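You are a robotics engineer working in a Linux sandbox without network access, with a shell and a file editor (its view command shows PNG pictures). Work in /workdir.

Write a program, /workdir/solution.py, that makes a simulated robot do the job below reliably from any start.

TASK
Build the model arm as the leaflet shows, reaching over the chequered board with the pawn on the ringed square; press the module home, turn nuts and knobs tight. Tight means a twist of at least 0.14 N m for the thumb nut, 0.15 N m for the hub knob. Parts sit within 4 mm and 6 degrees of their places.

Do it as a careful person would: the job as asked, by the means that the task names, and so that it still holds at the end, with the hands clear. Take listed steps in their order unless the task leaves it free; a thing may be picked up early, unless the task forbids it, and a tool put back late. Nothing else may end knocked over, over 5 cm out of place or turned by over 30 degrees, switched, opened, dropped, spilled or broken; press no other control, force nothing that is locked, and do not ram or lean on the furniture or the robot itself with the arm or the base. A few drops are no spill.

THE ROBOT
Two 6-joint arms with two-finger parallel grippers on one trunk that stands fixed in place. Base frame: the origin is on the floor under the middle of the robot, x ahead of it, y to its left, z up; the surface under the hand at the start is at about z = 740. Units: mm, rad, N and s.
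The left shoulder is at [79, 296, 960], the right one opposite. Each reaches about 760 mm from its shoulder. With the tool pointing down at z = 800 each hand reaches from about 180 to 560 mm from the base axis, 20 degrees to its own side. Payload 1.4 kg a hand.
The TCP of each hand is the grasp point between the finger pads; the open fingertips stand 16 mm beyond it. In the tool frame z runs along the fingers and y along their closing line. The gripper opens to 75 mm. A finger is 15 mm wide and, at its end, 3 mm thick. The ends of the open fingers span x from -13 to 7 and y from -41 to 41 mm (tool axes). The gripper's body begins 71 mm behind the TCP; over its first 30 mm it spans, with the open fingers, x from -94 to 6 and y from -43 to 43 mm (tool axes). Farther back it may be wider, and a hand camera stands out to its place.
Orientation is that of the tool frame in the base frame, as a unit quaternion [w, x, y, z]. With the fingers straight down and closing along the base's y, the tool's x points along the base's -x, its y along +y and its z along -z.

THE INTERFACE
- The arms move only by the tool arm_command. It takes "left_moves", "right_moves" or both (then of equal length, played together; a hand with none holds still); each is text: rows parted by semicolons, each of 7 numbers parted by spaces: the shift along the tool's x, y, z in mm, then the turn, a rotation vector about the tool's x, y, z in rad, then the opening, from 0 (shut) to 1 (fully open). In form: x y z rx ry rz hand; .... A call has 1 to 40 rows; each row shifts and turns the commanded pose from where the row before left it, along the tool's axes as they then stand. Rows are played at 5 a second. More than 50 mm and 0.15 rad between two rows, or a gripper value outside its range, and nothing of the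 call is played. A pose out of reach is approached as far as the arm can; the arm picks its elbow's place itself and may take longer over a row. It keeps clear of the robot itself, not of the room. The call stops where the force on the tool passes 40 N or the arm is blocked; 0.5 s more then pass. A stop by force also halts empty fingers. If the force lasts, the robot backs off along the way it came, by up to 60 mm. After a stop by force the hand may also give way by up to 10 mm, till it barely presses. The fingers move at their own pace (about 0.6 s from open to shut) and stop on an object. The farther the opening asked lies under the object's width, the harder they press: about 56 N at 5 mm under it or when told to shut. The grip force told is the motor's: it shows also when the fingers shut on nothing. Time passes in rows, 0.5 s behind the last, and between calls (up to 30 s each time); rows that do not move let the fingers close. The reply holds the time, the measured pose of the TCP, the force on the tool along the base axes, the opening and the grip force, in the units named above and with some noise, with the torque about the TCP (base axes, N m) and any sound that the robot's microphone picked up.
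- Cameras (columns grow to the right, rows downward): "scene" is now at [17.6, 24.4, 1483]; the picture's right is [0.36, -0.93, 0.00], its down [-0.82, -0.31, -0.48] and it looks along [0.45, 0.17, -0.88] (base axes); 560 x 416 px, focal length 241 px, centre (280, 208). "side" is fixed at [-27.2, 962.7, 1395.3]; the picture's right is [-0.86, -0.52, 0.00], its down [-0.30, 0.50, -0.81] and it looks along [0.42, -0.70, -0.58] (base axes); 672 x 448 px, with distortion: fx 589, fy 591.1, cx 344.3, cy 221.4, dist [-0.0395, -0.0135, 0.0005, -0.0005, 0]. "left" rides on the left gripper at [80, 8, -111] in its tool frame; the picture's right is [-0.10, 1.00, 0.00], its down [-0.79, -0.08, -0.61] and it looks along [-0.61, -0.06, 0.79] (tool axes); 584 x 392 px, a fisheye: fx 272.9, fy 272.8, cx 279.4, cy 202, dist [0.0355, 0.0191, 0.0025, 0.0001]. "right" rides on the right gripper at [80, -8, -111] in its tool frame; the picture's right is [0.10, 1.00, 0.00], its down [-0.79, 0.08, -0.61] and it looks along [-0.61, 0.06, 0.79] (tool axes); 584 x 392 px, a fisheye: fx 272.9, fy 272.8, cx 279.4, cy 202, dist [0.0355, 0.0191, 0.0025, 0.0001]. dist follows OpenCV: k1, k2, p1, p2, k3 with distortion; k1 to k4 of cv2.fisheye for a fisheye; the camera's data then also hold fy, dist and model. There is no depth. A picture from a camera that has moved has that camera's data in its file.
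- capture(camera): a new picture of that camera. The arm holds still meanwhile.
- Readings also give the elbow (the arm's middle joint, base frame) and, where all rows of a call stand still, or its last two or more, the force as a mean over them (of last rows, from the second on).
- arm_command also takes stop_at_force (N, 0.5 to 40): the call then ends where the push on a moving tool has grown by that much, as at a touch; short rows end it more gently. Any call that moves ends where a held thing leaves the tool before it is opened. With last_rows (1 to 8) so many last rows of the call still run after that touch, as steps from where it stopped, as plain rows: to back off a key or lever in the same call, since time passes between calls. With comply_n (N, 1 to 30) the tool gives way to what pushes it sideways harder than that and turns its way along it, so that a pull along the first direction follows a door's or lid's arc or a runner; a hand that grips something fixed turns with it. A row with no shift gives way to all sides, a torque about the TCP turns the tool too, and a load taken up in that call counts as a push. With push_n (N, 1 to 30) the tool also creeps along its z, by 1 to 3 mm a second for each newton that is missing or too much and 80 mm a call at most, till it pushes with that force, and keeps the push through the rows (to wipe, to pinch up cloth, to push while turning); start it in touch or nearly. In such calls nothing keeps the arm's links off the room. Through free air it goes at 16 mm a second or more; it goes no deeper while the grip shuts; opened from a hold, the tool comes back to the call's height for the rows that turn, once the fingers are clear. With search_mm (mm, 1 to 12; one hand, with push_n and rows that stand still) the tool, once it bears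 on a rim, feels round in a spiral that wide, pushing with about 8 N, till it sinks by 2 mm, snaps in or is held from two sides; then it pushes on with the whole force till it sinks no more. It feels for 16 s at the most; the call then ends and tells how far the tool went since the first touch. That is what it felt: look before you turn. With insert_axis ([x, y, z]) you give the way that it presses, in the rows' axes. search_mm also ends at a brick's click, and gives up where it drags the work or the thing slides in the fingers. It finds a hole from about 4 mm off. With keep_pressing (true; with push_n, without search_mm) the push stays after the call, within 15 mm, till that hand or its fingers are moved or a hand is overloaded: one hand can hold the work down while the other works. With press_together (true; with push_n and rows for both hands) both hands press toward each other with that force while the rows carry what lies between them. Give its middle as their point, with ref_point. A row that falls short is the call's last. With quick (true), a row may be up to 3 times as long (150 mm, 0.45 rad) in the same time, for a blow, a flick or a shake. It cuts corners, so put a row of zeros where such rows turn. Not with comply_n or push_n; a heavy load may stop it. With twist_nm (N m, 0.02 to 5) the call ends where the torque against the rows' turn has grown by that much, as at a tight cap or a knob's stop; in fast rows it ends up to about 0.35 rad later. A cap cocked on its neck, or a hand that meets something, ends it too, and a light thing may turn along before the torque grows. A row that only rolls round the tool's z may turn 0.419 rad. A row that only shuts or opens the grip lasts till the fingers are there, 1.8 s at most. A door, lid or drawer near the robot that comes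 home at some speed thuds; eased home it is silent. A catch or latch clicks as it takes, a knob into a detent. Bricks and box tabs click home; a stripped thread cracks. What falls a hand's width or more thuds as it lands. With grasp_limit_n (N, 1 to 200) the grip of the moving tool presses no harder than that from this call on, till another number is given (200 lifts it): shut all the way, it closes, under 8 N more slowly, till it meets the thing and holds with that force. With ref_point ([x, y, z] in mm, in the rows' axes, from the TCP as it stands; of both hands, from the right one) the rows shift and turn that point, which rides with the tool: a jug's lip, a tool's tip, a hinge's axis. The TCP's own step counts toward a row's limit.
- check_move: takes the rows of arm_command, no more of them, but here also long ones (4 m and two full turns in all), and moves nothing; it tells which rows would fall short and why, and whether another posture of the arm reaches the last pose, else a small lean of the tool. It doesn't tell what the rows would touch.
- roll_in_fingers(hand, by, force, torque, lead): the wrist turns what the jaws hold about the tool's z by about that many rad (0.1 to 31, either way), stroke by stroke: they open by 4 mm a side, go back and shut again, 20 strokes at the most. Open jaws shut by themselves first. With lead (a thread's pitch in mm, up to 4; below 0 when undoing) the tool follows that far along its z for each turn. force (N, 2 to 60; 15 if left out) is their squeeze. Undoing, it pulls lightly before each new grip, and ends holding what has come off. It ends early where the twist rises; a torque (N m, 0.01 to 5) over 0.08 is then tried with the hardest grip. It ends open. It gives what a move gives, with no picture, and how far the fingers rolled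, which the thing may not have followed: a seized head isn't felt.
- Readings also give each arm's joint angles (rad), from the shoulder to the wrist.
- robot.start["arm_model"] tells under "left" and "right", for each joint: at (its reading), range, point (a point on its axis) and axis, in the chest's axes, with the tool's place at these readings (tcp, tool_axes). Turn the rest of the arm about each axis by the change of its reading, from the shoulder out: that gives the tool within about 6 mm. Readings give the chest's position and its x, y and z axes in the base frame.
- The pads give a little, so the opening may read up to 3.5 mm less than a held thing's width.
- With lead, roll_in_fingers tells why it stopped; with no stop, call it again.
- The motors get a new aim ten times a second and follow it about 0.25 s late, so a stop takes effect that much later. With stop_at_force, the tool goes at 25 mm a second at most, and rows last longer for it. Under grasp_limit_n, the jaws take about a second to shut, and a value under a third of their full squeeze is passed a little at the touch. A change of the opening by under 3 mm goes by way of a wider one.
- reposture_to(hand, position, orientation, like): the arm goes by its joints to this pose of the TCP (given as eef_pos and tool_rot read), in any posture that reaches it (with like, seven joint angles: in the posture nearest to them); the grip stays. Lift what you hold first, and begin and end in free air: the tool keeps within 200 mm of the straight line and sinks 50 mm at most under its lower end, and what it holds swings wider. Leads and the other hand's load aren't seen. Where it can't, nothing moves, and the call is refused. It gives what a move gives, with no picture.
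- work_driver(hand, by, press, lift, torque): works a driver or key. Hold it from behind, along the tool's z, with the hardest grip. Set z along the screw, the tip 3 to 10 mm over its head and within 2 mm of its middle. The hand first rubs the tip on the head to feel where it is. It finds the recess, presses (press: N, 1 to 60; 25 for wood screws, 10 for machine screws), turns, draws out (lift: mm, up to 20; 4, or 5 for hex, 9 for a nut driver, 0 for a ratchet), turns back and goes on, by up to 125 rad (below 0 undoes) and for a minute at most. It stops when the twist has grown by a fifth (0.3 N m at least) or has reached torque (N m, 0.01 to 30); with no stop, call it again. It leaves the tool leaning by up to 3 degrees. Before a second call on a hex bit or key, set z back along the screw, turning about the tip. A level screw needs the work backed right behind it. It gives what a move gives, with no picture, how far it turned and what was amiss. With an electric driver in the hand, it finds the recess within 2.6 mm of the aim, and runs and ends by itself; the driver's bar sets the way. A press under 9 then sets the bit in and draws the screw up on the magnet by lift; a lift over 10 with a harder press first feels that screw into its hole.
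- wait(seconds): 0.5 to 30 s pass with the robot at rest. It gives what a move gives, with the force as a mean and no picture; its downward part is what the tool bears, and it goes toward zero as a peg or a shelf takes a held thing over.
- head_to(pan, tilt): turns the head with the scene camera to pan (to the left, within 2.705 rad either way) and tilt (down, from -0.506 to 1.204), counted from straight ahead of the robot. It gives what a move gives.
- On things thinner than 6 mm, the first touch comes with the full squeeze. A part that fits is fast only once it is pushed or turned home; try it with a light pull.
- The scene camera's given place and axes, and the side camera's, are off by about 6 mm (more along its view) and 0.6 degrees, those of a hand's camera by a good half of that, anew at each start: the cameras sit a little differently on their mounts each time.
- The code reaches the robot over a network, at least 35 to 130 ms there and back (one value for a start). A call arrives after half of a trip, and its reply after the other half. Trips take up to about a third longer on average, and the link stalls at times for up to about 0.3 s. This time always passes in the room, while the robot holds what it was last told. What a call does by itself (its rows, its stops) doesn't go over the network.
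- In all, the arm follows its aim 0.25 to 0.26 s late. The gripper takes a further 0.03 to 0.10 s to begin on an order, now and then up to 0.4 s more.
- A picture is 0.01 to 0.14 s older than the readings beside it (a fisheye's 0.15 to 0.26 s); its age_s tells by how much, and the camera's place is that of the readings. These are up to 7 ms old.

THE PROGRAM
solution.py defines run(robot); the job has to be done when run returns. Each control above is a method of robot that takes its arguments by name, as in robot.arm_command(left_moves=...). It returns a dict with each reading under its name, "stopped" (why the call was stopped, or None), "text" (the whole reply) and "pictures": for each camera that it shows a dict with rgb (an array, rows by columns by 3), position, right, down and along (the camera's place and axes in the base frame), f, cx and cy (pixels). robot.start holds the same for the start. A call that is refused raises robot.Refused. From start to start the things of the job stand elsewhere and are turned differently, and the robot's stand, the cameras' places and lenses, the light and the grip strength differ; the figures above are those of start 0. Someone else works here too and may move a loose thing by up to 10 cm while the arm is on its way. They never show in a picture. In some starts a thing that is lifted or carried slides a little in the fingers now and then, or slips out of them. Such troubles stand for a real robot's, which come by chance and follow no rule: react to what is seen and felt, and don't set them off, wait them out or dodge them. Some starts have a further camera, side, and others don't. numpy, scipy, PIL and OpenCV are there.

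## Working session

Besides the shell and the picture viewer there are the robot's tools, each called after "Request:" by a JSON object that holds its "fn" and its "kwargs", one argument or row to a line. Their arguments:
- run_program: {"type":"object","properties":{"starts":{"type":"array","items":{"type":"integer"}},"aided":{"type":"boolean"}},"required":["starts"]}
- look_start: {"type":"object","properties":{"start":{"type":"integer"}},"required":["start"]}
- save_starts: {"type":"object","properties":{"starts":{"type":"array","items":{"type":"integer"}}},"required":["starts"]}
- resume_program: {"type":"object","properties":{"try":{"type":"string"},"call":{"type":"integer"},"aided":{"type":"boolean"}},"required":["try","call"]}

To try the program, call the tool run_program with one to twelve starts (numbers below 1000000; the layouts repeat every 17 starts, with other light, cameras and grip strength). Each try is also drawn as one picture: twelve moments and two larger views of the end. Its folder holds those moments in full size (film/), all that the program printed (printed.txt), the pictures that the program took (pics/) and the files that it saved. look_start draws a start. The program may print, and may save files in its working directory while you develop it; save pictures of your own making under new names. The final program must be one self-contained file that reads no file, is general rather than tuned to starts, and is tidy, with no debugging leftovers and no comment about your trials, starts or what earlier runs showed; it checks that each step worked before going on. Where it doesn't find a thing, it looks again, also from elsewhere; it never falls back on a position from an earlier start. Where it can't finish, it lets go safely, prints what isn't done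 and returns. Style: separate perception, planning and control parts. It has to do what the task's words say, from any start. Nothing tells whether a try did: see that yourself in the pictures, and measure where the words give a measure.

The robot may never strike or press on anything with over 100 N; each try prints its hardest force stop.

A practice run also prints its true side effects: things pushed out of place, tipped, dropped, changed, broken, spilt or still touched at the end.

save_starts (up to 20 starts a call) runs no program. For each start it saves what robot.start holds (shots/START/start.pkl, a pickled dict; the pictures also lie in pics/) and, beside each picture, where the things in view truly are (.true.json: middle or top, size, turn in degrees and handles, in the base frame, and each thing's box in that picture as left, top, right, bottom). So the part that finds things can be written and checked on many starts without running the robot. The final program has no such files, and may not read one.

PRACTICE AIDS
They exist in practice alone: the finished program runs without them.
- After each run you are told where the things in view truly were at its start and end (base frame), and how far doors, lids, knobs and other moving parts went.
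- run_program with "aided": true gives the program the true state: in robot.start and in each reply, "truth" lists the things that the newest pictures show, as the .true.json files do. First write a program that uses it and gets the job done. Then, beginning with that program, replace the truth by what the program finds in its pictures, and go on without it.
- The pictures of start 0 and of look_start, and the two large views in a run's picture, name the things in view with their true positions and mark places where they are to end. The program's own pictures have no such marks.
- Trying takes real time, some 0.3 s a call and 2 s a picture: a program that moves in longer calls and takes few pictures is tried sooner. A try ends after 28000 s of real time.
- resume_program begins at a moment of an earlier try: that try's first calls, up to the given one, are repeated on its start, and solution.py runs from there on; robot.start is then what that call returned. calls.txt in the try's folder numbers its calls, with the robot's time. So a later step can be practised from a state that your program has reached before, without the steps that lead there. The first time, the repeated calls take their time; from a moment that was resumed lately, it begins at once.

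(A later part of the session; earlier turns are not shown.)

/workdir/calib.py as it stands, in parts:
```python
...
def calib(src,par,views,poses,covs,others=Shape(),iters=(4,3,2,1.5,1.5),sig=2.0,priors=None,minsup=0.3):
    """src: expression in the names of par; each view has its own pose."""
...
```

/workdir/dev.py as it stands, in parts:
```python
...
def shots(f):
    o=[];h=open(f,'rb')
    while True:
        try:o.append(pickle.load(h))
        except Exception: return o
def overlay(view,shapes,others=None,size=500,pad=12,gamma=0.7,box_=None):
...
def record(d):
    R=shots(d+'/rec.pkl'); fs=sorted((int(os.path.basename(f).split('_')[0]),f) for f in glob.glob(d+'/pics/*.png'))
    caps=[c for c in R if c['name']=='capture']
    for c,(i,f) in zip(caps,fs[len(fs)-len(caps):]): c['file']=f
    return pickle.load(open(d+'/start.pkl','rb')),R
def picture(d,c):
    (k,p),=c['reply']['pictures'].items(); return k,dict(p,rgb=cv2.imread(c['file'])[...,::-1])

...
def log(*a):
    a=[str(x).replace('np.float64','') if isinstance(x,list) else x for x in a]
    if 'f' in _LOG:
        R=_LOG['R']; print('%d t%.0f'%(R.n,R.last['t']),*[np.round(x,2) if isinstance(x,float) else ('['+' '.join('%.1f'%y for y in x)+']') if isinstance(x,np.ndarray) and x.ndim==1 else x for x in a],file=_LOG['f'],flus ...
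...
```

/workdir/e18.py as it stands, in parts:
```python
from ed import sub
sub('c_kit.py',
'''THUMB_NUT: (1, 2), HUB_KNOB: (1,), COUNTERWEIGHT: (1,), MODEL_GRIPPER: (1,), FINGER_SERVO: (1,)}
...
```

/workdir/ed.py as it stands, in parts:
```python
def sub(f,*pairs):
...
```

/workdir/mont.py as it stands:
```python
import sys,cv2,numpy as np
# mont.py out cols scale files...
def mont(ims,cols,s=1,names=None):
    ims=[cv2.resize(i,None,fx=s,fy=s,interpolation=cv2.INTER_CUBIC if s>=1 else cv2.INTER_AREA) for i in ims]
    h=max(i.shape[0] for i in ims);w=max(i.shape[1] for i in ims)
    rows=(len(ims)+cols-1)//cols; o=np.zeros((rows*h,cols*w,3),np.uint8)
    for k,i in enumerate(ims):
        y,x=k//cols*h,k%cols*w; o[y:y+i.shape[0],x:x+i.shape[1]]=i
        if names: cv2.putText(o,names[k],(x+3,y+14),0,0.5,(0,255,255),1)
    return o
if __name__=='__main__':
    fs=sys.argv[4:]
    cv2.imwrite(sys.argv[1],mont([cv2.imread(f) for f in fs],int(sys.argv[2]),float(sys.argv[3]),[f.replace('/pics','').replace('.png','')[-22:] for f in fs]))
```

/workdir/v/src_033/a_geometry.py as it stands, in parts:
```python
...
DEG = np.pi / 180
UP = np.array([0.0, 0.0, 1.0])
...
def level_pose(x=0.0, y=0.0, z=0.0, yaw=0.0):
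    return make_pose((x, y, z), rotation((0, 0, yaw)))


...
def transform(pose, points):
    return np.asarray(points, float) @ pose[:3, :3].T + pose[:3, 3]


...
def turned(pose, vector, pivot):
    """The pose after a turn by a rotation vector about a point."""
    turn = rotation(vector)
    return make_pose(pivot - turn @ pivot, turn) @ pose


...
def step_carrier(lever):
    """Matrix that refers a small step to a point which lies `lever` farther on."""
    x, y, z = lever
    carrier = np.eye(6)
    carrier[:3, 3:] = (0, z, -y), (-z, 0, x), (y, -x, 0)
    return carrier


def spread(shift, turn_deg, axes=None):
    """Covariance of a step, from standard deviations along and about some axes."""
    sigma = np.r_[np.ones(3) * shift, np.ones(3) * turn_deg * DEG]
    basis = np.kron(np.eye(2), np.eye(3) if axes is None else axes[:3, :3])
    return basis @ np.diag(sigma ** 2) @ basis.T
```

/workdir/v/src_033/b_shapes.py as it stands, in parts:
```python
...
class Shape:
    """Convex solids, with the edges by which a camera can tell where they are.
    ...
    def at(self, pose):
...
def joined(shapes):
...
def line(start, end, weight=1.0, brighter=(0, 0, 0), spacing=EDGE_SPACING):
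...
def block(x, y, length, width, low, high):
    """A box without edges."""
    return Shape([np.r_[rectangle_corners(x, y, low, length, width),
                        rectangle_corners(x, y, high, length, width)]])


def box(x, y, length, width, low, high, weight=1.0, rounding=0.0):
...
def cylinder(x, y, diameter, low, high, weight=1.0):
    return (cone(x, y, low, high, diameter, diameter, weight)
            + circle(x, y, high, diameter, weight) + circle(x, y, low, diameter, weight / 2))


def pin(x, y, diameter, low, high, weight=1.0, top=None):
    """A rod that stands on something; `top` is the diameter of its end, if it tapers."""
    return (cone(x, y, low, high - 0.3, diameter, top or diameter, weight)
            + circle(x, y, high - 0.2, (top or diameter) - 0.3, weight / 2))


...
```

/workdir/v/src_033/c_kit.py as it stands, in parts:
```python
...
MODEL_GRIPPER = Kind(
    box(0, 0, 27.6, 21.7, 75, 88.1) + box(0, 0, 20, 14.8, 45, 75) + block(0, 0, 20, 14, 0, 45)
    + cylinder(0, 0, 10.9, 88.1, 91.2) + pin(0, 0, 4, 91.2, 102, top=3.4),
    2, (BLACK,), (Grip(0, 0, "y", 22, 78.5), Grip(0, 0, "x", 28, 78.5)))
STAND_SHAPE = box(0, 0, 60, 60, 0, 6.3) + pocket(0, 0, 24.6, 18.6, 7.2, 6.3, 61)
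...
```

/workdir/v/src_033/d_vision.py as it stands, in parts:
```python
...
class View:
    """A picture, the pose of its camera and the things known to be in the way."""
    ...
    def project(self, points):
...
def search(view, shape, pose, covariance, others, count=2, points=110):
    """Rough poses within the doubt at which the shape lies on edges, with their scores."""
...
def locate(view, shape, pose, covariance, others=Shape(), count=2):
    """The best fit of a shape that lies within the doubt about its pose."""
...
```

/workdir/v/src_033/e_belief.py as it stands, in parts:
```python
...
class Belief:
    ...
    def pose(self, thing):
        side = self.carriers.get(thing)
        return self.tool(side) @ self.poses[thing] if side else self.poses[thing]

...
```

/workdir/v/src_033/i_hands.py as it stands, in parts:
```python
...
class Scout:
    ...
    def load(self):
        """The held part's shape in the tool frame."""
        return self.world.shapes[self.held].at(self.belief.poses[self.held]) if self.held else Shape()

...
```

View /workdir/v/a.png

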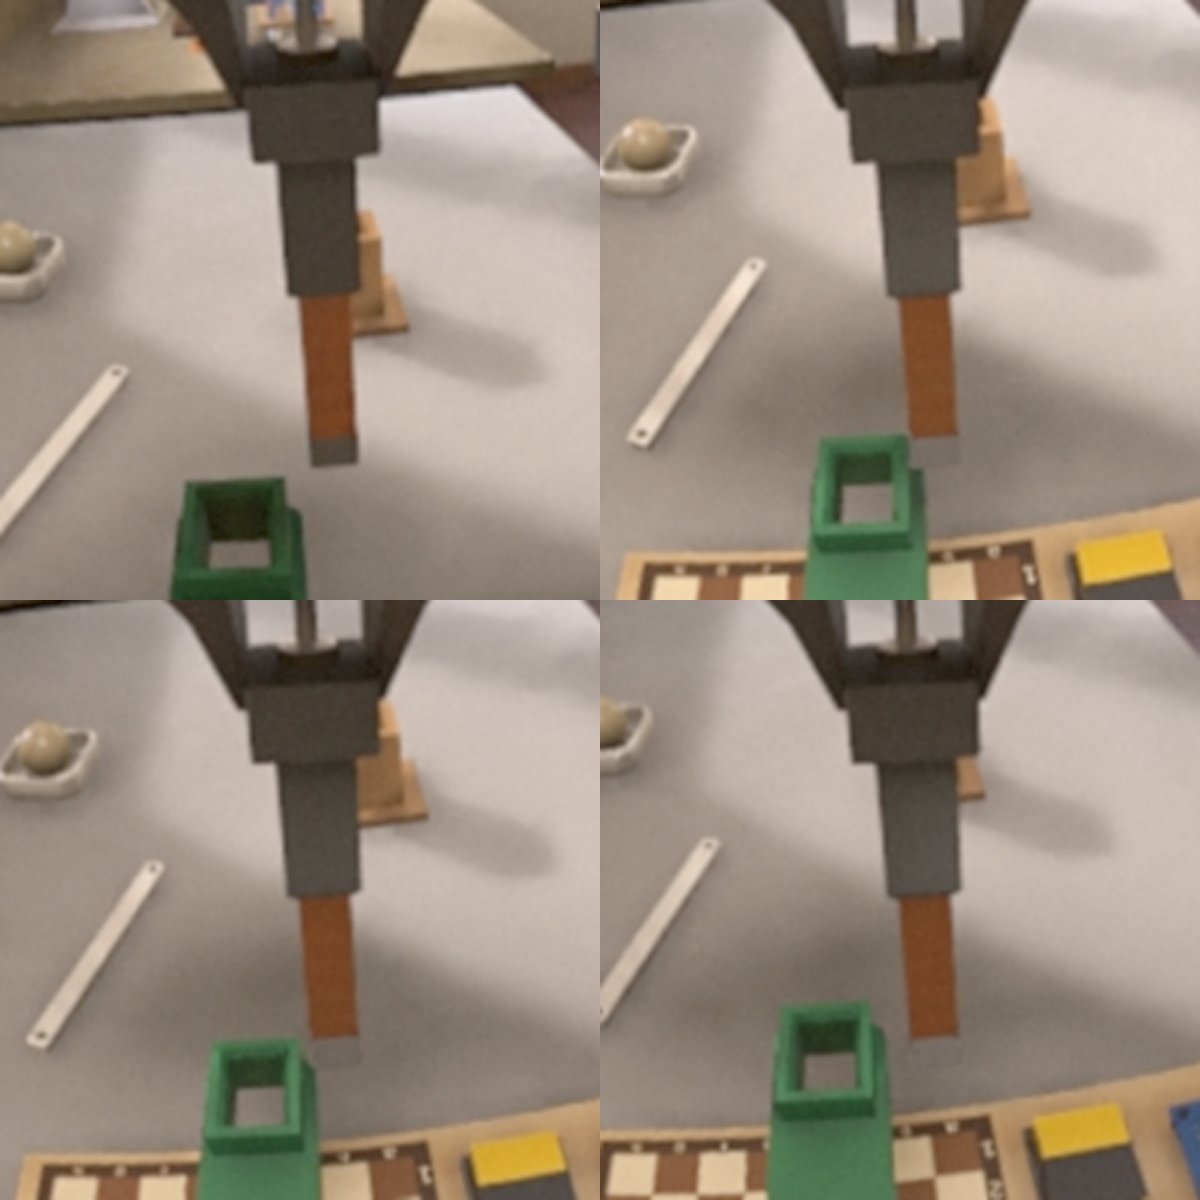

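```bash
cd /workdir; cat calib.py | head -60; cat show.py; sed -n 135,240p src/b_shapes.py; sed -n '/^class Fit/,$p' src/d_vision.py
```

```text
from dev import *
import re
from scipy.spatial import cKDTree
def calib(src,par,views,poses,covs,others=Shape(),iters=(4,3,2,1.5,1.5),sig=2.0,priors=None,minsup=0.3):
    """src: expression in the names of par; each view has its own pose."""
    names=list(par); x=np.array([par[k] for k in names],float); x0=x.copy(); poses=list(poses); priors=priors or list(poses)
    mk=lambda x,w=75: eval(src,{**globals(),'w':w,**dict(zip(names,x))})
    for reach in iters:
        made={w:(mk(x,w),[mk(x+1e-4*e,w) for e in np.eye(len(x))]) for w in set(getattr(v,'w',75) for v in views)}
        H=np.eye(len(x))/sig**2; g=H@(x0-x); sup=[]
        for i,v in enumerate(views):
            sh,pert=made[getattr(v,'w',75)]
            o=others[i] if isinstance(others,list) else others
            f=refine(v,sh,priors[i],covs[i],o,start=poses[i],reaches=(reach,)); poses[i]=T=f.pose; sup.append(f.support)
            if f.support<minsup and reach<3: continue
            local,n,pl,cl,w=match_edges(v,sh,T,o,reach)
            if not len(local): continue
            eye=transform(inverse(T),v.eye); E=sh.edges_from(eye)[:,:3]; idx=cKDTree(E).query(local)[1]
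            P=transform(T,local); err=pl-(v.project(P)*n).sum(1); r=np.einsum('nij,nj->ni',v.pixel_rates(P),n)
            A=np.c_[r,np.cross(P-T[:3,3],r)]; Bm=np.zeros((len(P),len(x)))
            for k,s in enumerate(pert):
                E2=s.edges_from(eye)[:,:3]
                if len(E2)==len(E): Bm[:,k]=(((E2-E)[idx]/1e-4)@T[:3,:3].T*r).sum(1)
            tr=w*cl/(1+(err/(0.4*reach))**2)**1.5/EDGE_SIGMA**2
            K=np.linalg.inv(covs[i]); AA=A.T@(A*tr[:,None])+K; AB=A.T@(Bm*tr[:,None])
            H+=Bm.T@(Bm*tr[:,None])-AB.T@np.linalg.solve(AA,AB); g+=Bm.T@(tr*err)-AB.T@np.linalg.solve(AA,A.T@(tr*err)+K@step_between(T,priors[i]))
        x=x+np.linalg.solve(H,g)
    sd=np.sqrt(np.diag(np.linalg.inv(H)))
    print(' '.join('%s=%.2f(%.2f)'%a for a in zip(names,x,sd)),'| support',np.round(np.percentile(sup,[0,50,100]),2))
    return mk(x),poses,dict(zip(names,x)),sup
"""show.py RUN out call[:thing] ... : zoomed overlays of the logged fits"""
from dev import *
if os.path.exists("v/show.png"): os.remove("v/show.png")
d='runs/'+sys.argv[1]; start,R=record(d); F=shots(d+'/fits.pkl')
SH={s.name:s.kind.shape for s in STEPS}|{BOARD:BASEBOARD.shape,STAND:STAND_SHAPE}
ims=[]
for a in sys.argv[2:]:
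    n,th,*h=a.split(':'); n=int(n)
    c=[c for c in R if c['n']==n][0]; k,p=picture(d,c)
    fs=[f for f in F if f[0]==n]
    f=[f for f in fs if f[1].startswith(th)][-1]
    v=View(p,f[2]); v.hand=Shape(f[5])
    shapes=[SH[g[1]].at(f[2]@inverse(g[2])@g[3]) for g in fs]
    px=v.project(SH[f[1]].at(f[3]).corners); cc=(px.min(0)+px.max(0))/2; hh=float(h[0]) if h else np.ptp(px,axis=0).max()/2+25
    ims.append(overlay(v,[Shape(edges=np.zeros((0,10)))],size=330,box_=(*cc,hh)))
    ims.append(overlay(v,shapes,joined(shapes),size=330,box_=(*cc,hh)))
rows=[np.vstack(ims[i:i+2]) for i in range(0,len(ims),2)]
cv2.imwrite('v/show.png',np.hstack(rows))
        if least > 0 and near.any():
            return other.clearance(transform(inverse(pose), self.skeleton[near]), least)
        return least


def joined(shapes):
    shapes = list(shapes) or [Shape()]
    whole = Shape([corners for shape in shapes for corners in shape.solids],
                  np.concatenate([shape.edges for shape in shapes]),
                  np.concatenate([shape.cones for shape in shapes]))
    whole.planes = np.concatenate([shape.planes for shape in shapes])
    return whole


def line(start, end, weight=1.0, brighter=(0, 0, 0), spacing=EDGE_SPACING):
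    start, end = np.asarray(start, float), np.asarray(end, float)
    length = norm(end - start)
    count = int(np.clip(length / spacing - 0.37, 1, 24 + length / 12.1))
    points = start + np.outer(np.arange(1, count + 1) / (count + 1), end - start)
    return Shape(edges=np.c_[points, np.tile(np.r_[unit(end - start), brighter, weight],
                                             (count, 1))])


def circle(x, y, z, diameter, weight=1.0, outside=0):
    """A level circle; `outside` is 1 where it is brighter outside, -1 where darker."""
    count = max(10, int(np.pi * diameter / EDGE_SPACING))
    angle = np.arange(count) * 2 * np.pi / count
    out = np.c_[np.cos(angle), np.sin(angle), np.zeros(count)]
    return Shape(edges=np.c_[(x, y, z) + out * diameter / 2, np.cross(UP, out), out * outside,
                             np.full(count, weight)])


def rectangle_corners(x, y, z, length, width):
    return np.array([(x + a * length / 2, y + b * width / 2, z)
                     for a, b in ((1, 1), (-1, 1), (-1, -1), (1, -1))])


def rectangle(x, y, z, length, width, weight=1.0, outside=0, rounding=0.0):
    corners = rectangle_corners(x, y, z, length, width)
    sides = zip(corners, np.roll(corners, -1, 0))
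    return joined(line(a + unit(b - a) * rounding, b - unit(b - a) * rounding, weight,
                       np.cross(unit(b - a), UP) * outside) for a, b in sides)


def block(x, y, length, width, low, high):
    """A box without edges."""
    return Shape([np.r_[rectangle_corners(x, y, low, length, width),
                        rectangle_corners(x, y, high, length, width)]])


def box(x, y, length, width, low, high, weight=1.0, rounding=0.0):
    shape = (block(x, y, length, width, low, high)
             + rectangle(x, y, high, length, width, weight, rounding=rounding)
             + rectangle(x, y, low, length, width, weight / 2, rounding=rounding))
    if not rounding:
        shape += joined(line(corner, corner + UP * (high - low), weight)
                        for corner in rectangle_corners(x, y, low, length, width))
    return shape


def pocket(x, y, length, width, wall, low, high):
    """Four walls round an opening of this length and width."""
    outer = box(x, y, length + 2 * wall, width + 2 * wall, low, high)
    shape = Shape(edges=outer.edges) + rectangle(x, y, high, length, width)
    for side in (-1, 1):
        shape += block(x + side * (length + wall) / 2, y, wall, width + 2 * wall, low, high)
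        shape += block(x, y + side * (width + wall) / 2, length + 2 * wall, wall, low, high)
    return shape


def cone(x, y, low, high, low_diameter, high_diameter, weight=1.0):
    angle = np.arange(12) * np.pi / 6
    out = np.c_[np.cos(angle), np.sin(angle), np.zeros(12)]
    return Shape([np.r_[(x, y, low) + out * low_diameter / 2,
                        (x, y, high) + out * high_diameter / 2]],
                 cones=[x, y, low, x, y, high, low_diameter / 2, high_diameter / 2, weight])


def cylinder(x, y, diameter, low, high, weight=1.0):
    return (cone(x, y, low, high, diameter, diameter, weight)
            + circle(x, y, high, diameter, weight) + circle(x, y, low, diameter, weight / 2))


def pin(x, y, diameter, low, high, weight=1.0, top=None):
    """A rod that stands on something; `top` is the diameter of its end, if it tapers."""
    return (cone(x, y, low, high - 0.3, diameter, top or diameter, weight)
            + circle(x, y, high - 0.2, (top or diameter) - 0.3, weight / 2))


def hole(x, y, z, diameter):
    return circle(x, y, z, diameter, 1.5)


def four(x, y):
    return itertools.product((-x, x), (-y, y))


def chequer(x, y, z, square):
    """The lines between the squares of a chessboard with its middle at x, y."""
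    shapes = []
    for row, column in itertools.product(range(8), range(1, 8)):
        sign = 1 if (row + column) % 2 else -1
        a, b = (column - 4) * square, (row - 4) * square
        shapes.append(line((x + a, y + b, z), (x + a, y + b + square, z), 2, (sign, 0, 0), 5))
        shapes.append(line((x + b, y + a, z), (x + b + square, y + a, z), 2, (0, sign, 0), 5))
    return joined(shapes)
class Fit:
    pose: np.ndarray
    covariance: np.ndarray
    support: float
    samples: int
    surprise: float
    good: bool = False


def match_edges(view, shape, pose, others, reach):
    """Pairs of model points and picture edges: points, normals, places, clarity, weights."""
    edges, pixels, normals = view.visible_edges(shape.at(pose), others)
    offsets = clarity = np.zeros(0)
    if len(edges):
        offsets, clarity = view.nearest_edges(edges, pixels, normals, reach)
    return (transform(inverse(pose), edges[:, :3]), normals, (pixels * normals).sum(1) + offsets,
            clarity, edges[:, 9])


def refine(view, shape, prior, covariance, others=Shape(), start=None, reaches=(3, 2, 1.5)):
    """The pose near the prior at which the shape's edges lie on those of the picture."""
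    pose = prior if start is None else start
    stiffness = np.linalg.inv(covariance)
    for reach in reaches:
        local, normals, places, clarity, weights = match_edges(view, shape, pose, others, reach)
        rows = np.einsum("nij,nj->ni", step_rates(view, transform(pose, local), pose[:3, 3]), normals)
        for scale in (0.6 * reach, 0.4 * reach, 0.3 * reach):
            error = places - (view.project(transform(pose, local)) * normals).sum(1)
            trust = weights * clarity / (1 + (error / scale) ** 2) ** 1.5 / EDGE_SIGMA ** 2
            normal = stiffness + rows.T @ (rows * trust[:, None])
            pull = stiffness @ step_between(pose, prior) + rows.T @ (trust * error)
            pose = stepped(pose, np.linalg.solve(normal, pull))
    support = (weights * np.sqrt(clarity) * np.exp(-(error / 0.9) ** 2)).sum() / (weights.sum() + 3)
    step = step_between(prior, pose)
    return Fit(pose, np.linalg.inv(normal), support, len(local), step @ stiffness @ step)


def step_rates(view, points, pivot):
    """Pixels per unit of a step about a pivot, for each point, as N x 6 x 2."""
    rates = view.pixel_rates(points)
    return np.concatenate([rates, np.cross((points - pivot)[..., None], rates, axis=1)], 1)


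def search(view, shape, pose, covariance, others, count=2, points=110):
    """Rough poses within the doubt at which the shape lies on edges, with their scores."""
    edges, pixels, normals = view.visible_edges(shape.at(pose), others)
    if len(edges) < 10:
        return []
    weight = np.cumsum(edges[:, 9])
    keep = np.searchsorted(weight, (np.arange(points) + 0.5) / points * weight[-1])
    root = np.linalg.cholesky(covariance)
    motion = np.einsum("ik,nij->kjn", root, step_rates(view, edges[keep, :3], pose[:3, 3]))
    axes, sizes, modes = np.linalg.svd(motion.reshape(6, -1) / np.sqrt(points), full_matrices=False)
    modes = (modes * np.sqrt(points)).astype(np.float32)
    maps = view.edge_maps
    turn = np.arctan2(normals[keep, 1], normals[keep, 0]) / np.pi
    layer = np.rint(turn * len(maps)).astype(np.int32) % len(maps) * maps[0].size
    origin = pixels[keep].T.ravel().astype(np.float32) + 0.5

    def scores_of(trials):
        column, row = np.split((origin + trials.astype(np.float32) @ modes).astype(np.int32), 2, 1)
        return maps.take(layer + row * maps.shape[2] + column, mode="clip").mean(1) / 255

    random = np.random.default_rng(0)
    matter = sizes > 0.6
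    number = int(np.clip(12 * np.prod(np.maximum(1.6 * sizes, 1)), 150, 24000))
    trials = random.normal(size=(number, 6)) * 1.25 * sizes * matter
    for scatter in (1.3, 0.7, 0):
        scores = np.concatenate([scores_of(part) for part in np.array_split(trials, 8)])
        order = np.argsort(0.003 * ((trials / sizes) ** 2).sum(1) - scores)[:200]
        leaders = []
        while len(order) and len(leaders) < 12:
            leaders.append(order[0])
            order = order[norm(trials[order] - trials[order[0]]) > 3]
        offspring = random.normal(size=(len(leaders), min(number // 8, 90), 6)) * scatter * matter
        offspring[:, 0] = 0
        best, trials = trials[leaders], (trials[leaders][:, None] + offspring).reshape(-1, 6)
    return [(score, stepped(pose, root @ axes @ (trial / sizes)))
            for score, trial in zip(scores[leaders], best[:count])]


def locate(view, shape, pose, covariance, others=Shape(), count=2):
    """The best fit of a shape that lies within the doubt about its pose."""
    starts = [pose] + [start for _, start in search(view, shape, pose, covariance, others, count)]
    marks, fits = shape.edges[::5, :3], []
    for start in starts:
        pixels = view.project(transform(start, marks))
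        if all(norm(view.project(transform(fit.pose, marks)) - pixels).mean() > 1.2 for fit in fits):
            fits.append(refine(view, shape, pose, covariance, others, start))
    return max(fits, key=lambda fit: fit.support - 0.002 * fit.surprise)
```

```bash
cd /workdir; cat > t107.py <<'EOF'
from dev import *
import re
out=[]
for d in sorted(glob.glob('runs/02[79]_*')+glob.glob('runs/03[012]_*')):
    L=open(d+'/log.txt').read().split('\n')
    ns=[int(l.split()[0]) for l,m in zip(L,L[1:]+['']) if 'see model gripper' in l]
    held=[n for n in ns if any(l.startswith('%d '%n) and 'truth model gripper' in l and float(re.search(r'in board \[\S+ \S+ (\S+)\]',l)[1])>190 for l in L)]
    if not ns: continue
    start,R=record(d); F=shots(d+'/fits.pkl')
    for n in ns:
        c=[c for c in R if c['n']==n][0]; k,p=picture(d,c); fs=[f for f in F if f[0]==n]; f=[f for f in fs if f[1]=='model gripper'][-1]
        tl=[l for l in L if l.startswith('%d '%n) and 'truth model gripper' in l]
        out.append(dict(d=d[5:],n=n,p=p,fs=fs,f=f,held=n in held,truth=tl[0] if tl else '',see=[l for l in L if l.startswith('%d '%n) and 'see model gripper' in l][-1]))
pickle.dump(out,open('v/grip_views.pkl','wb'))
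H=[o for o in out if o['held']]; print(len(out),len(H))
for o in H: print(o['d'],o['see'].split('gripper')[1][:100],re.search(r'err \[.*?\]',o['truth'])[0],re.search(r'tilt \S+',o['truth'])[0])
ims=[]
for o in H[-12:]:
    v=View(o['p'],o['f'][2]); v.hand=Shape(o['f'][5]); sh=(MODEL_GRIPPER.shape+box(0,0,20,14,0,45)).at(o['f'][3])
    px=v.project(sh.corners); cc=(px.min(0)+px.max(0))/2; hh=np.ptp(px,axis=0).max()/2+5
    ims.append(overlay(v,[sh],size=500,box_=(*cc,hh))[::-1,::-1][:,130:370])
cv2.imwrite('v/a.png',np.vstack([np.hstack(ims[:6]),np.hstack(ims[6:])]))
EOF
python t107.py | sed -E 's/([ \[-])0\./\1./g'
```

```text
231 43
027_start31  .66/0.74 n138 s3 [.4 .2 .5 .2 .5 -1.0] [4.8 .5 .8 .6 .4 -.2] err [4.1 .3 1.6 -.2] tilt 1
027_start31  .80/0.76 n134 s1 [1.5 -.5 -.1 -.1 .2 -.6]  err [4.7 .1 1.4 -1.5] tilt 1
027_start31  .78/0.78 n110 s0 [.7 -.1 -.1 -.0 .0 -.0]  err [5.7 .1 1.3 -.9] tilt 1
027_start31  .78/0.78 n110 s0 [.6 -.0 -.1 .0 .1 .0]  err [6.5 .4 1.6 -1.0] tilt 1
027_start37  .85/0.85 n154 s3 [-1.4 1.3 .7 .9 .7 -.0]  err [.1 1.4 1.2 .9] tilt 2
027_start40  .76/0.76 n155 s4 [2.9 -.8 -.3 .1 -.8 -.6]  err [.3 -.5 2.1 -.6] tilt 1
027_start41  .76/0.73 n156 s9 [-2.9 -2.8 .8 -1.7 1.5 .5]  err [-1.7 -.8 1.0 .1] tilt 0
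027_start42  .84/0.84 n156 s4 [-.5 3.4 .5 1.5 .3 .2]  err [-.6 1.2 -.1 .4] tilt 0
027_start43  .80/0.80 n158 s2 [.3 2.4 -.5 1.2 -.2 -.1]  err [.0 .4 .1 .6] tilt 3
027_start46  .82/0.83 n153 s4 [1.2 2.0 .7 .5 -.9 .4]  err [-1.0 .3 -.0 .9] tilt 1
027_start50  .81/0.81 n156 s3 [1.2 2.7 -.1 1.2 -.8 .3]  err [-.2 1.9 1.2 .7] tilt 1
029_start102  .65/0.69 n169 s5 [-.0 -.1 .2 .2 .8 -1.5] [8.3 .5 -3.0 .7 -.2 -2.6] err [1.3 -.7 .2 -1.1] tilt 2
029_start103  .70/0.70 n169 s1 [.1 -1.0 .4 -.7 -.2 -.7]  err [-2.0 -1.4 .1 -.6] tilt 1
029_start104  .83/0.83 n152 s2 [.8 2.3 -.1 1.0 -.6 .3]  err [.5 .7 -.0 .9] tilt 1
029_start106  .75/0.75 n156 s7 [-.5 -1.6 2.0 -.9 .3 -.0]  err [-1.4 -1.4 1.1 -.1] tilt 2
029_start112  .70/0.72 n164 s3 [1.6 -.5 -1.3 -.6 .1 .7]  err [1.2 -.5 .3 1.0] tilt 1
029_start113  .74/0.73 n163 s12 [2.9 .6 1.5 .4 .7 .6]  err [.8 .9 -.2 .9] tilt 1
029_start114  .85/0.85 n153 s2 [1.2 2.1 -.0 .8 -.8 .2]  err [-.4 1.4 1.0 -.0] tilt 1
029_start115  .74/0.74 n159 s2 [.6 -.7 .1 -1.1 -.5 .2]  err [-.2 .0 -.1 -.1] tilt 1
029_start124  .80/0.80 n150 s1 [-.1 .4 -.1 -.8 -.0 .2]  err [.1 -.9 .2 .1] tilt 0
030_start139  .84/0.85 n177 s5 [-2.1 1.6 .5 .8 1.4 -.1]  err [-.7 -1.1 .4 .6] tilt 2
030_start140  .79/0.79 n174 s2 [.4 -.4 .4 .2 -.4 -.6]  err [-.3 -1.4 .8 -.9] tilt 2
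030_start142  .75/0.74 n168 s5 [2.8 -2.0 .2 -.6 -.5 .1]  err [.5 .6 .5 .4] tilt 0
030_start143  .69/0.72 n166 s5 [3.7 -.3 -.2 -.4 -1.8 .8]  err [.7 .5 .3 .5] tilt 1
030_start144  .75/0.76 n151 s2 [.1 -.0 -.5 -1.1 -.1 .1]  err [-.0 .3 .0 .6] tilt 0
030_start145  .74/0.73 n156 s1 [.7 -.1 .2 -.6 -.5 .4]  err [-.3 .6 .6 -.4] tilt 1
030_start150  .68/0.71 n141 s3 [-2.5 -.1 .2 .1 .8 -.8]  err [1.8 -.9 2.0 -.4] tilt 1
030_start151  .69/0.69 n149 s3 [.1 -.6 -.5 -.4 1.2 -.1]  err [-.5 -1.1 .5 -.5] tilt 2
030_start152  .76/0.77 n153 s2 [.2 2.1 .1 1.4 -.3 .5]  err [-.6 1.6 .5 -.7] tilt 1
030_start158  .77/0.78 n152 s1 [-.4 1.4 .3 .6 .2 .1]  err [.5 .0 .7 .3] tilt 1
030_start167  .57/0.66 n112 s2 [2.1 -.7 -.2 -.4 -.9 .1] [9.7 -.8 .1 -.4 -3.5 -.8] err [1.2 -.1 .7 -.4] tilt 2
031_start170  .67/0.68 n174 s1 [.9 .3 -.3 .3 .1 -.4]  err [.9 -.8 .8 -.1] tilt 1
031_start171  .63/0.63 n158 s4 [1.6 -1.6 .7 -.8 -1.1 -.4]  err [-.3 -.4 1.0 -.2] tilt 1
031_start172  .75/0.80 n157 s2 [-.3 -.4 .1 -.9 -.0 .4] [-.6 2.6 .1 1.7 .1 1.1] err [.4 .3 -.4 .8] tilt 1
031_start173  .78/0.79 n150 s6 [-.7 2.9 1.2 1.6 .5 -.4]  err [-.9 .8 -.1 1.3] tilt 2
031_start174  .81/0.81 n158 s5 [-.6 -1.0 1.4 .2 .3 .0]  err [-.7 -.8 .4 -.8] tilt 2
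031_start176  .70/0.78 n157 s6 [-1.0 -2.5 1.3 -1.6 .7 -.3] [-.9 1.9 1.8 1.4 .7 -.8] err [.3 -2.2 -.2 1.1] tilt 2
031_start177  .67/0.69 n149 s11 [1.5 -.1 2.3 -.2 .5 -.0]  err [2.8 .2 -1.3 .0] tilt 0
031_start180  .66/0.68 n163 s3 [2.1 .6 -1.1 .3 .1 -.2]  err [1.0 -.9 .6 -.7] tilt 1
031_start181  .71/0.77 n143 s5 [4.4 -.5 -.4 -.4 -1.2 -.1] [-2.3 -.5 -3.2 -.6 8.9 .9] err [1.5 .0 .6 .2] tilt 1
031_start182  .76/0.77 n173 s1 [.8 1.5 -.0 .7 -.7 .3]  err [-.6 -.0 1.5 .4] tilt 1
031_start183  .73/0.73 n168 s2 [.7 -.2 -.5 -.3 .7 .3]  err [.1 .4 .2 .3] tilt 2
032_start175  .81/0.82 n151 s1 [-.3 1.1 .6 .8 .2 .0]  err [-.2 .3 .7 .1] tilt 0
```

View /workdir/v/a.png

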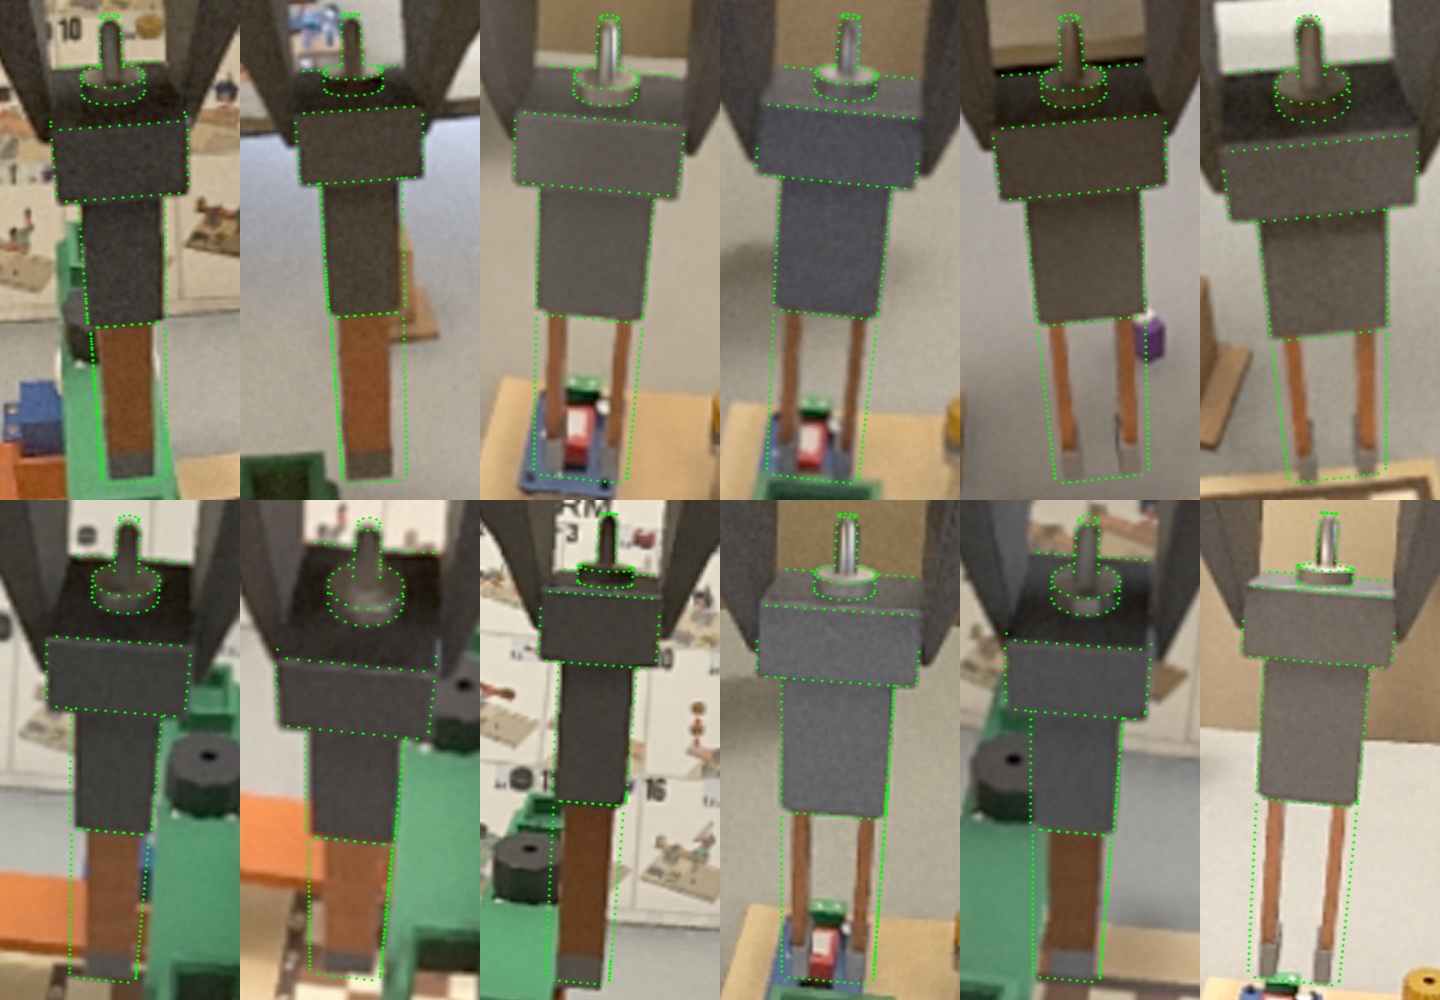

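```bash
cd /workdir; cat > t108.py <<'EOF'
from calib import *
H=[o for o in pickle.load(open('v/grip_views.pkl','rb')) if o['held'] and o['d']!='027_start31']
views=[];poses=[]
for o in H:
    v=View(o['p'],o['f'][2]); v.hand=Shape(o['f'][5]); views.append(v); poses.append(o['f'][3])
src='box(0,0,hl,hw,h0,h1)+box(0,0,bl,bw,b0,h0)+cylinder(0,0,cd,h1,c1)+pin(0,0,4,c1,102,top=3.4)+box(fx,0,ft,fw,f0,b0)+box(-fx,0,ft,fw,f0,b0)+box(px,0,pt,pw,p0,p1,0.5)+box(-px,0,pt,pw,p0,p1,0.5)'
par=dict(hl=27.6,hw=21.7,h0=75,h1=88.1,bl=20,bw=14.2,b0=45,cd=10.9,c1=91.2,fx=7,ft=3,fw=10,f0=7,px=6.5,pt=4,pw=10,p0=0.3,p1=11)
sh,P,x,sup=calib(src,par,views,poses,[spread(0.8,0.6)]*len(views),iters=(3,2,1.5,1.5),sig=1.0)
print(np.round(sup,2))
ims=[]
for v,p in list(zip(views,P))[-12:]:
    s=sh.at(p); px=v.project(s.corners); cc=(px.min(0)+px.max(0))/2; hh=np.ptp(px,axis=0).max()/2+5
    ims.append(overlay(v,[s],size=500,box_=(*cc,hh))[::-1,::-1][:,130:370])
cv2.imwrite('v/a.png',np.vstack([np.hstack(ims[:6]),np.hstack(ims[6:])]))
EOF
time python t108.py; grep -h -o '"name": "model gripper"[^}]*' shots/0/pics/*scene.true.json | head -1; grep -n "def visible_edges" -A22 src/d_vision.py
```

```text
hl=27.87(0.05) hw=21.78(0.06) h0=74.92(0.07) h1=88.29(0.05) bl=20.06(0.03) bw=14.01(0.03) b0=45.15(0.08) cd=10.70(0.04) c1=91.46(0.05) fx=6.54(0.01) ft=2.94(0.02) fw=10.01(0.03) f0=8.10(0.15) px=6.10(0.02) pt=3.89(0.04) pw=10.02(0.06) p0=-0.60(0.19) p1=11.03(0.19) | support [0.69 0.78 0.85]
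[0.8  0.8  0.77 0.81 0.8  0.79 0.75 0.69 0.83 0.8  0.77 0.7  0.71 0.83 0.76 0.82 0.85 0.79 0.78 0.7  0.81 0.76 0.69 0.8  0.76 0.77 0.75 0.78 0.81 0.81 0.77 0.81 0.76
 0.75 0.7  0.82 0.75 0.8  0.79]
"name": "model gripper", "centre": [484.0, -74.0, 799.0], "size": [28.0, 22.0, 102.0], "yaw": -84.0, "tilt": 0, "foot_top_z": [748.0, 850.0]
88:    def visible_edges(self, shape, others):
89-        """The edge samples of a placed shape that show, with their pixels and normals."""
90-        edges = shape.edges_from(self.eye)
91-        edges = edges[self.contains(self.project(edges[:, :3]))]
92-        for blocker, margin in ((self.hand, 1.2), (shape, -0.05), (others, -0.3)):
93-            edges = edges[~blocker.hides(edges[:, :3], self.eye, margin)]
94-        pixels = self.project(edges[:, :3])
95-        along = unit(self.project(edges[:, :3] + 0.1 * edges[:, 3:6]) - pixels)
96-        return edges, pixels, along[:, ::-1] * (1, -1)
97-
98-    def nearest_edges(self, edges, pixels, normals, reach):
99-        """How far along its normal each sample finds an edge, and how clear (0 to 1) that is."""
100-        offsets = np.arange(-reach - 1.5, reach + 1.6, 0.5)
101-        path = pixels[:, None] + normals[:, None] * offsets[:, None]
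102-        along = (normals[:, ::-1] * (1, -1))[:, None]
103-        profile = sum(self.colours(path + along * aside, cv2.INTER_CUBIC)
104-                      for aside in (-1.2, 0, 1.2)) / 3
105-        slope = (profile[:, 4:] + profile[:, 3:-1] - profile[:, 1:-3] - profile[:, :-4]) / 3
106-        strength = norm(slope)
107-        brighter = ((self.project(edges[:, :3] + 0.1 * edges[:, 6:9]) - pixels) * normals).sum(1)
108-        before, here, after = strength[:, :-2], strength[:, 1:-1], strength[:, 2:]
109-        offsets = offsets[3:-3]
110-        peak = (here >= before) & (here > after) & (here > 2 * self.grain)
real	0m5.042s
user	0m4.627s
sys	0m0.412s
```

View /workdir/v/a.png

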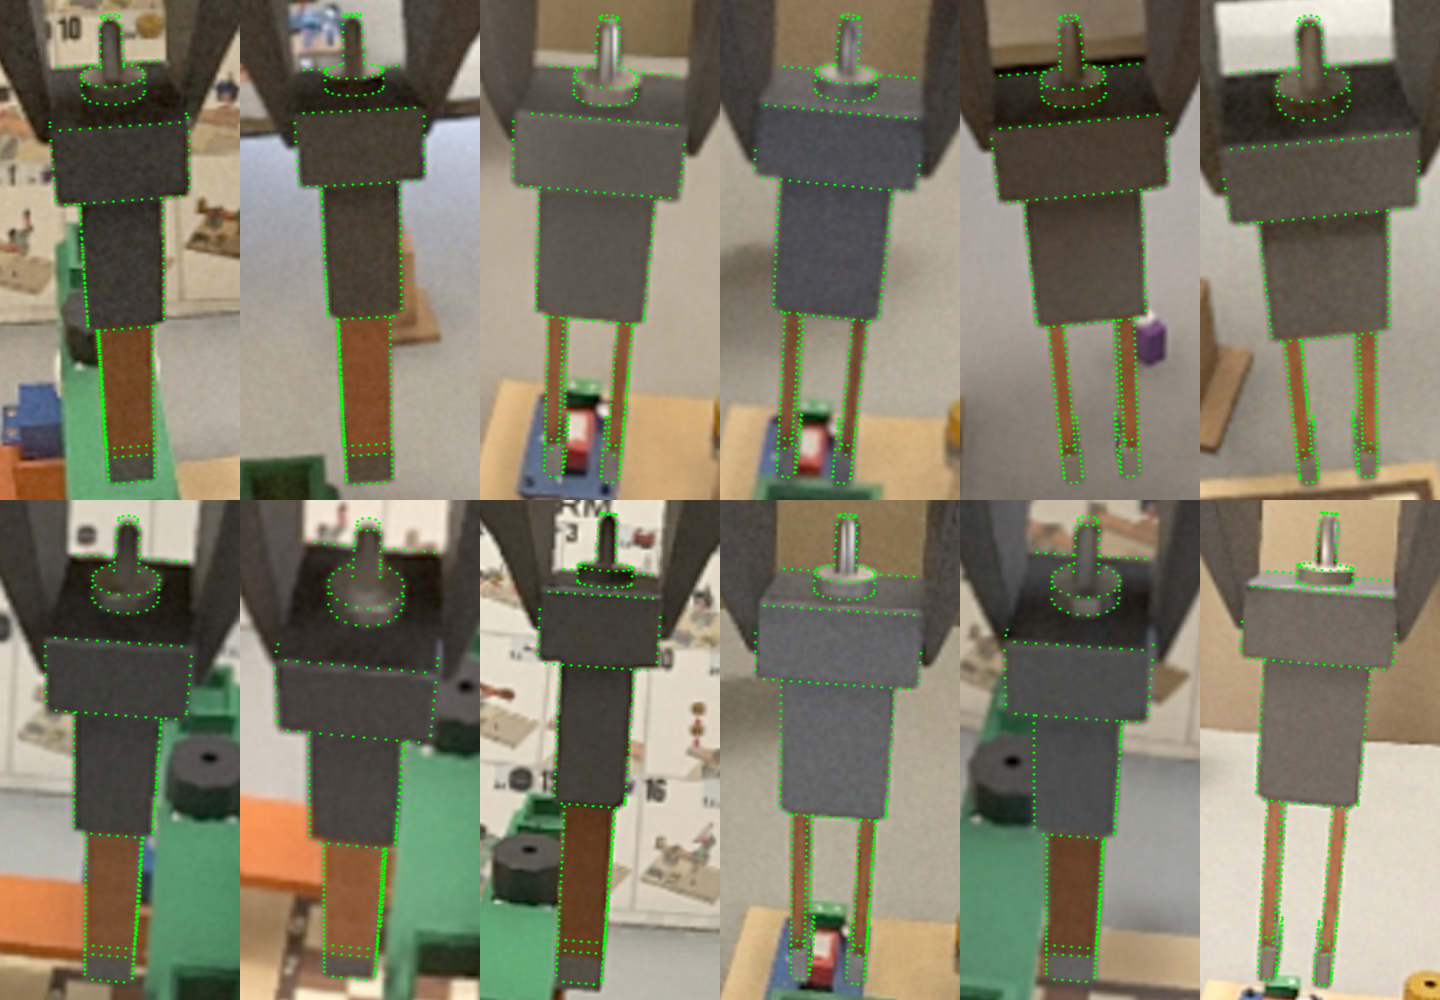

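```bash
cd /workdir; cat > e20.py <<'EOF'
from ed import sub
sub('c_kit.py',
'''    box(0, 0, 27.6, 21.7, 75, 88.1) + box(0, 0, 20, 14.8, 45, 75) + block(0, 0, 20, 14, 0, 45)
    + cylinder(0, 0, 10.9, 88.1, 91.2) + pin(0, 0, 4, 91.2, 102, top=3.4),
''',
'''    box(0, 0, 27.9, 21.8, 75, 88.2) + box(0, 0, 20, 14, 45.1, 75)
    + joined(box(6.5 * side, 0, 3, 10, 8.2, 45.1, 0.7) + box(6 * side, 0, 4, 10, 0, 8.2, 0.7)
             + line((8, -5, 8.2), (8, 5, 8.2), 2).at(level_pose(yaw=np.arccos(side))) for side in (-1, 1))
    + cylinder(0, 0, 10.8, 88.2, 91.4) + pin(0, 0, 4, 91.4, 102, top=3.4),
''')
sub('c_kit.py','''line((8, -5, 8.2), (8, 5, 8.2), 2).at(level_pose(yaw=np.arccos(side))) for''','''line((8 * side, -5, 8.2), (8 * side, 5, 8.2), 2) for''')
EOF
python e20.py; cat > t109.py <<'EOF'
from dev import *
A=pickle.load(open('v/grip_views.pkl','rb')); H=[o for o in A if o['held']]
OLD=box(0, 0, 27.6, 21.7, 75, 88.1) + box(0, 0, 20, 14.8, 45, 75) + block(0, 0, 20, 14, 0, 45)+ cylinder(0, 0, 10.9, 88.1, 91.2) + pin(0, 0, 4, 91.2, 102, top=3.4)
o=[o for o in H if o['d']=='031_start171'][0]
for n in (877,892,908,921):
    H.append(dict(o,d='033_205_%d'%n,p=dict(o['p'],rgb=cv2.imread('runs/033_start205/pics/%d_left.png'%n)[...,::-1])))
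res=[]
for o in H:
    v=View(o['p'],o['f'][2]); v.hand=Shape(o['f'][5]); P=o['f'][3]
    y=P[:3,np.argmax(np.abs(v.pose[:3,0]@P[:3,:2]))]; x=np.cross(y,UP); x*=np.sign(x@v.pose[:3,2]); y=np.cross(UP,x); ax=np.c_[x,y,UP]
    lever=step_carrier(P[:3,3]-transform(P,(0,0,84)))
    small=lever@spread([1.2,0.8,1],[0.9,1.2,0.9],ax)@lever.T; big=small+lever@spread([3,0.4,3],[2,8,3],ax)@lever.T
    row=[]
    for sh in (OLD,MODEL_GRIPPER.shape):
        f=locate(v,sh,P,small,count=3); g=locate(v,sh,P,big,count=4)
        row+=[f.support,(f.pose-P)[:3,3]@x,g.support,(g.pose-P)[:3,3]@x]
    for tilt in (-10,10):
        g=locate(v,sh,turned(P,y*tilt*DEG,transform(P,(0,0,84))),big,count=4); row+=[(g.pose-P)[:3,3]@x]
    res.append(row)
    if abs(row[3])>5 or np.abs(row[7:]).max()>3 or '205' in o['d']: print(o['d'],np.round(row,2))
res=np.array(res); print('mean',res.mean(0)); print('sd',res.std(0))
EOF
python t109.py
```

```text
027_start31 [ 0.74  0.6   0.74  0.66  0.72 -3.41  0.72 -3.18 -2.12 -3.27]
027_start31 [ 0.77  0.59  0.77  0.99  0.78 -4.69  0.77 -4.42 -4.42 -2.82]
027_start31 [ 0.77  0.4   0.78  0.6   0.77 -4.86  0.77 -4.7  -3.66 -4.75]
027_start31 [ 0.78  0.35  0.78  0.54  0.8  -5.25  0.81 -5.   -4.97 -3.99]
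027_start41 [ 0.78 -0.73  0.78 -0.95  0.79  3.69  0.79  4.04  4.02  3.84]
029_start102 [ 0.65  0.11  0.66 13.5   0.72 -0.15  0.73 -0.14 -0.11 -0.14]
029_start113 [  0.72   1.31   0.74   2.43   0.72  -3.04   0.72  -3.16  -3.14 -15.87]
029_start124 [ 0.8  -0.03  0.8  -0.04  0.82 -0.23  0.82 -0.23 -0.23 -3.01]
030_start143 [ 0.7   0.42  0.72 -1.03  0.71 -2.89  0.71 -3.02 -3.1  -3.14]
030_start167 [ 0.67  3.99  0.7   6.79  0.77 -1.63  0.77 -1.65 -1.65 -1.51]
031_start171 [ 0.66  0.7   0.66  1.26  0.81 -0.55  0.81 -0.61 -0.63 -4.71]
031_start180 [ 0.67  0.3   0.68 10.02  0.73 -1.24  0.73 -1.26  1.25 -8.41]
031_start181 [ 0.73  1.67  0.76  2.61  0.83 -3.31  0.83 -3.43 -3.44 -4.54]
033_205_877 [ 0.63 -0.14  0.63  4.05  0.8  -1.52  0.8  -1.46 -1.44 -1.47]
033_205_892 [ 0.57 -1.07  0.56 -0.79  0.74 -1.22  0.75 -1.12 -1.14 -1.13]
033_205_908 [ 0.57 -1.32  0.57 15.84  0.75 -1.48  0.75 -1.36 -1.38 -1.4 ]
033_205_921 [ 0.59 -0.89  0.6   1.79  0.75 -1.37  0.75 -1.3  -1.29 -1.34]
mean [ 0.74  0.13  0.75  1.37  0.78 -0.92  0.78 -0.94 -0.7  -1.48]
sd [0.07 0.93 0.07 3.48 0.04 1.59 0.04 1.59 1.63 2.9 ]
```

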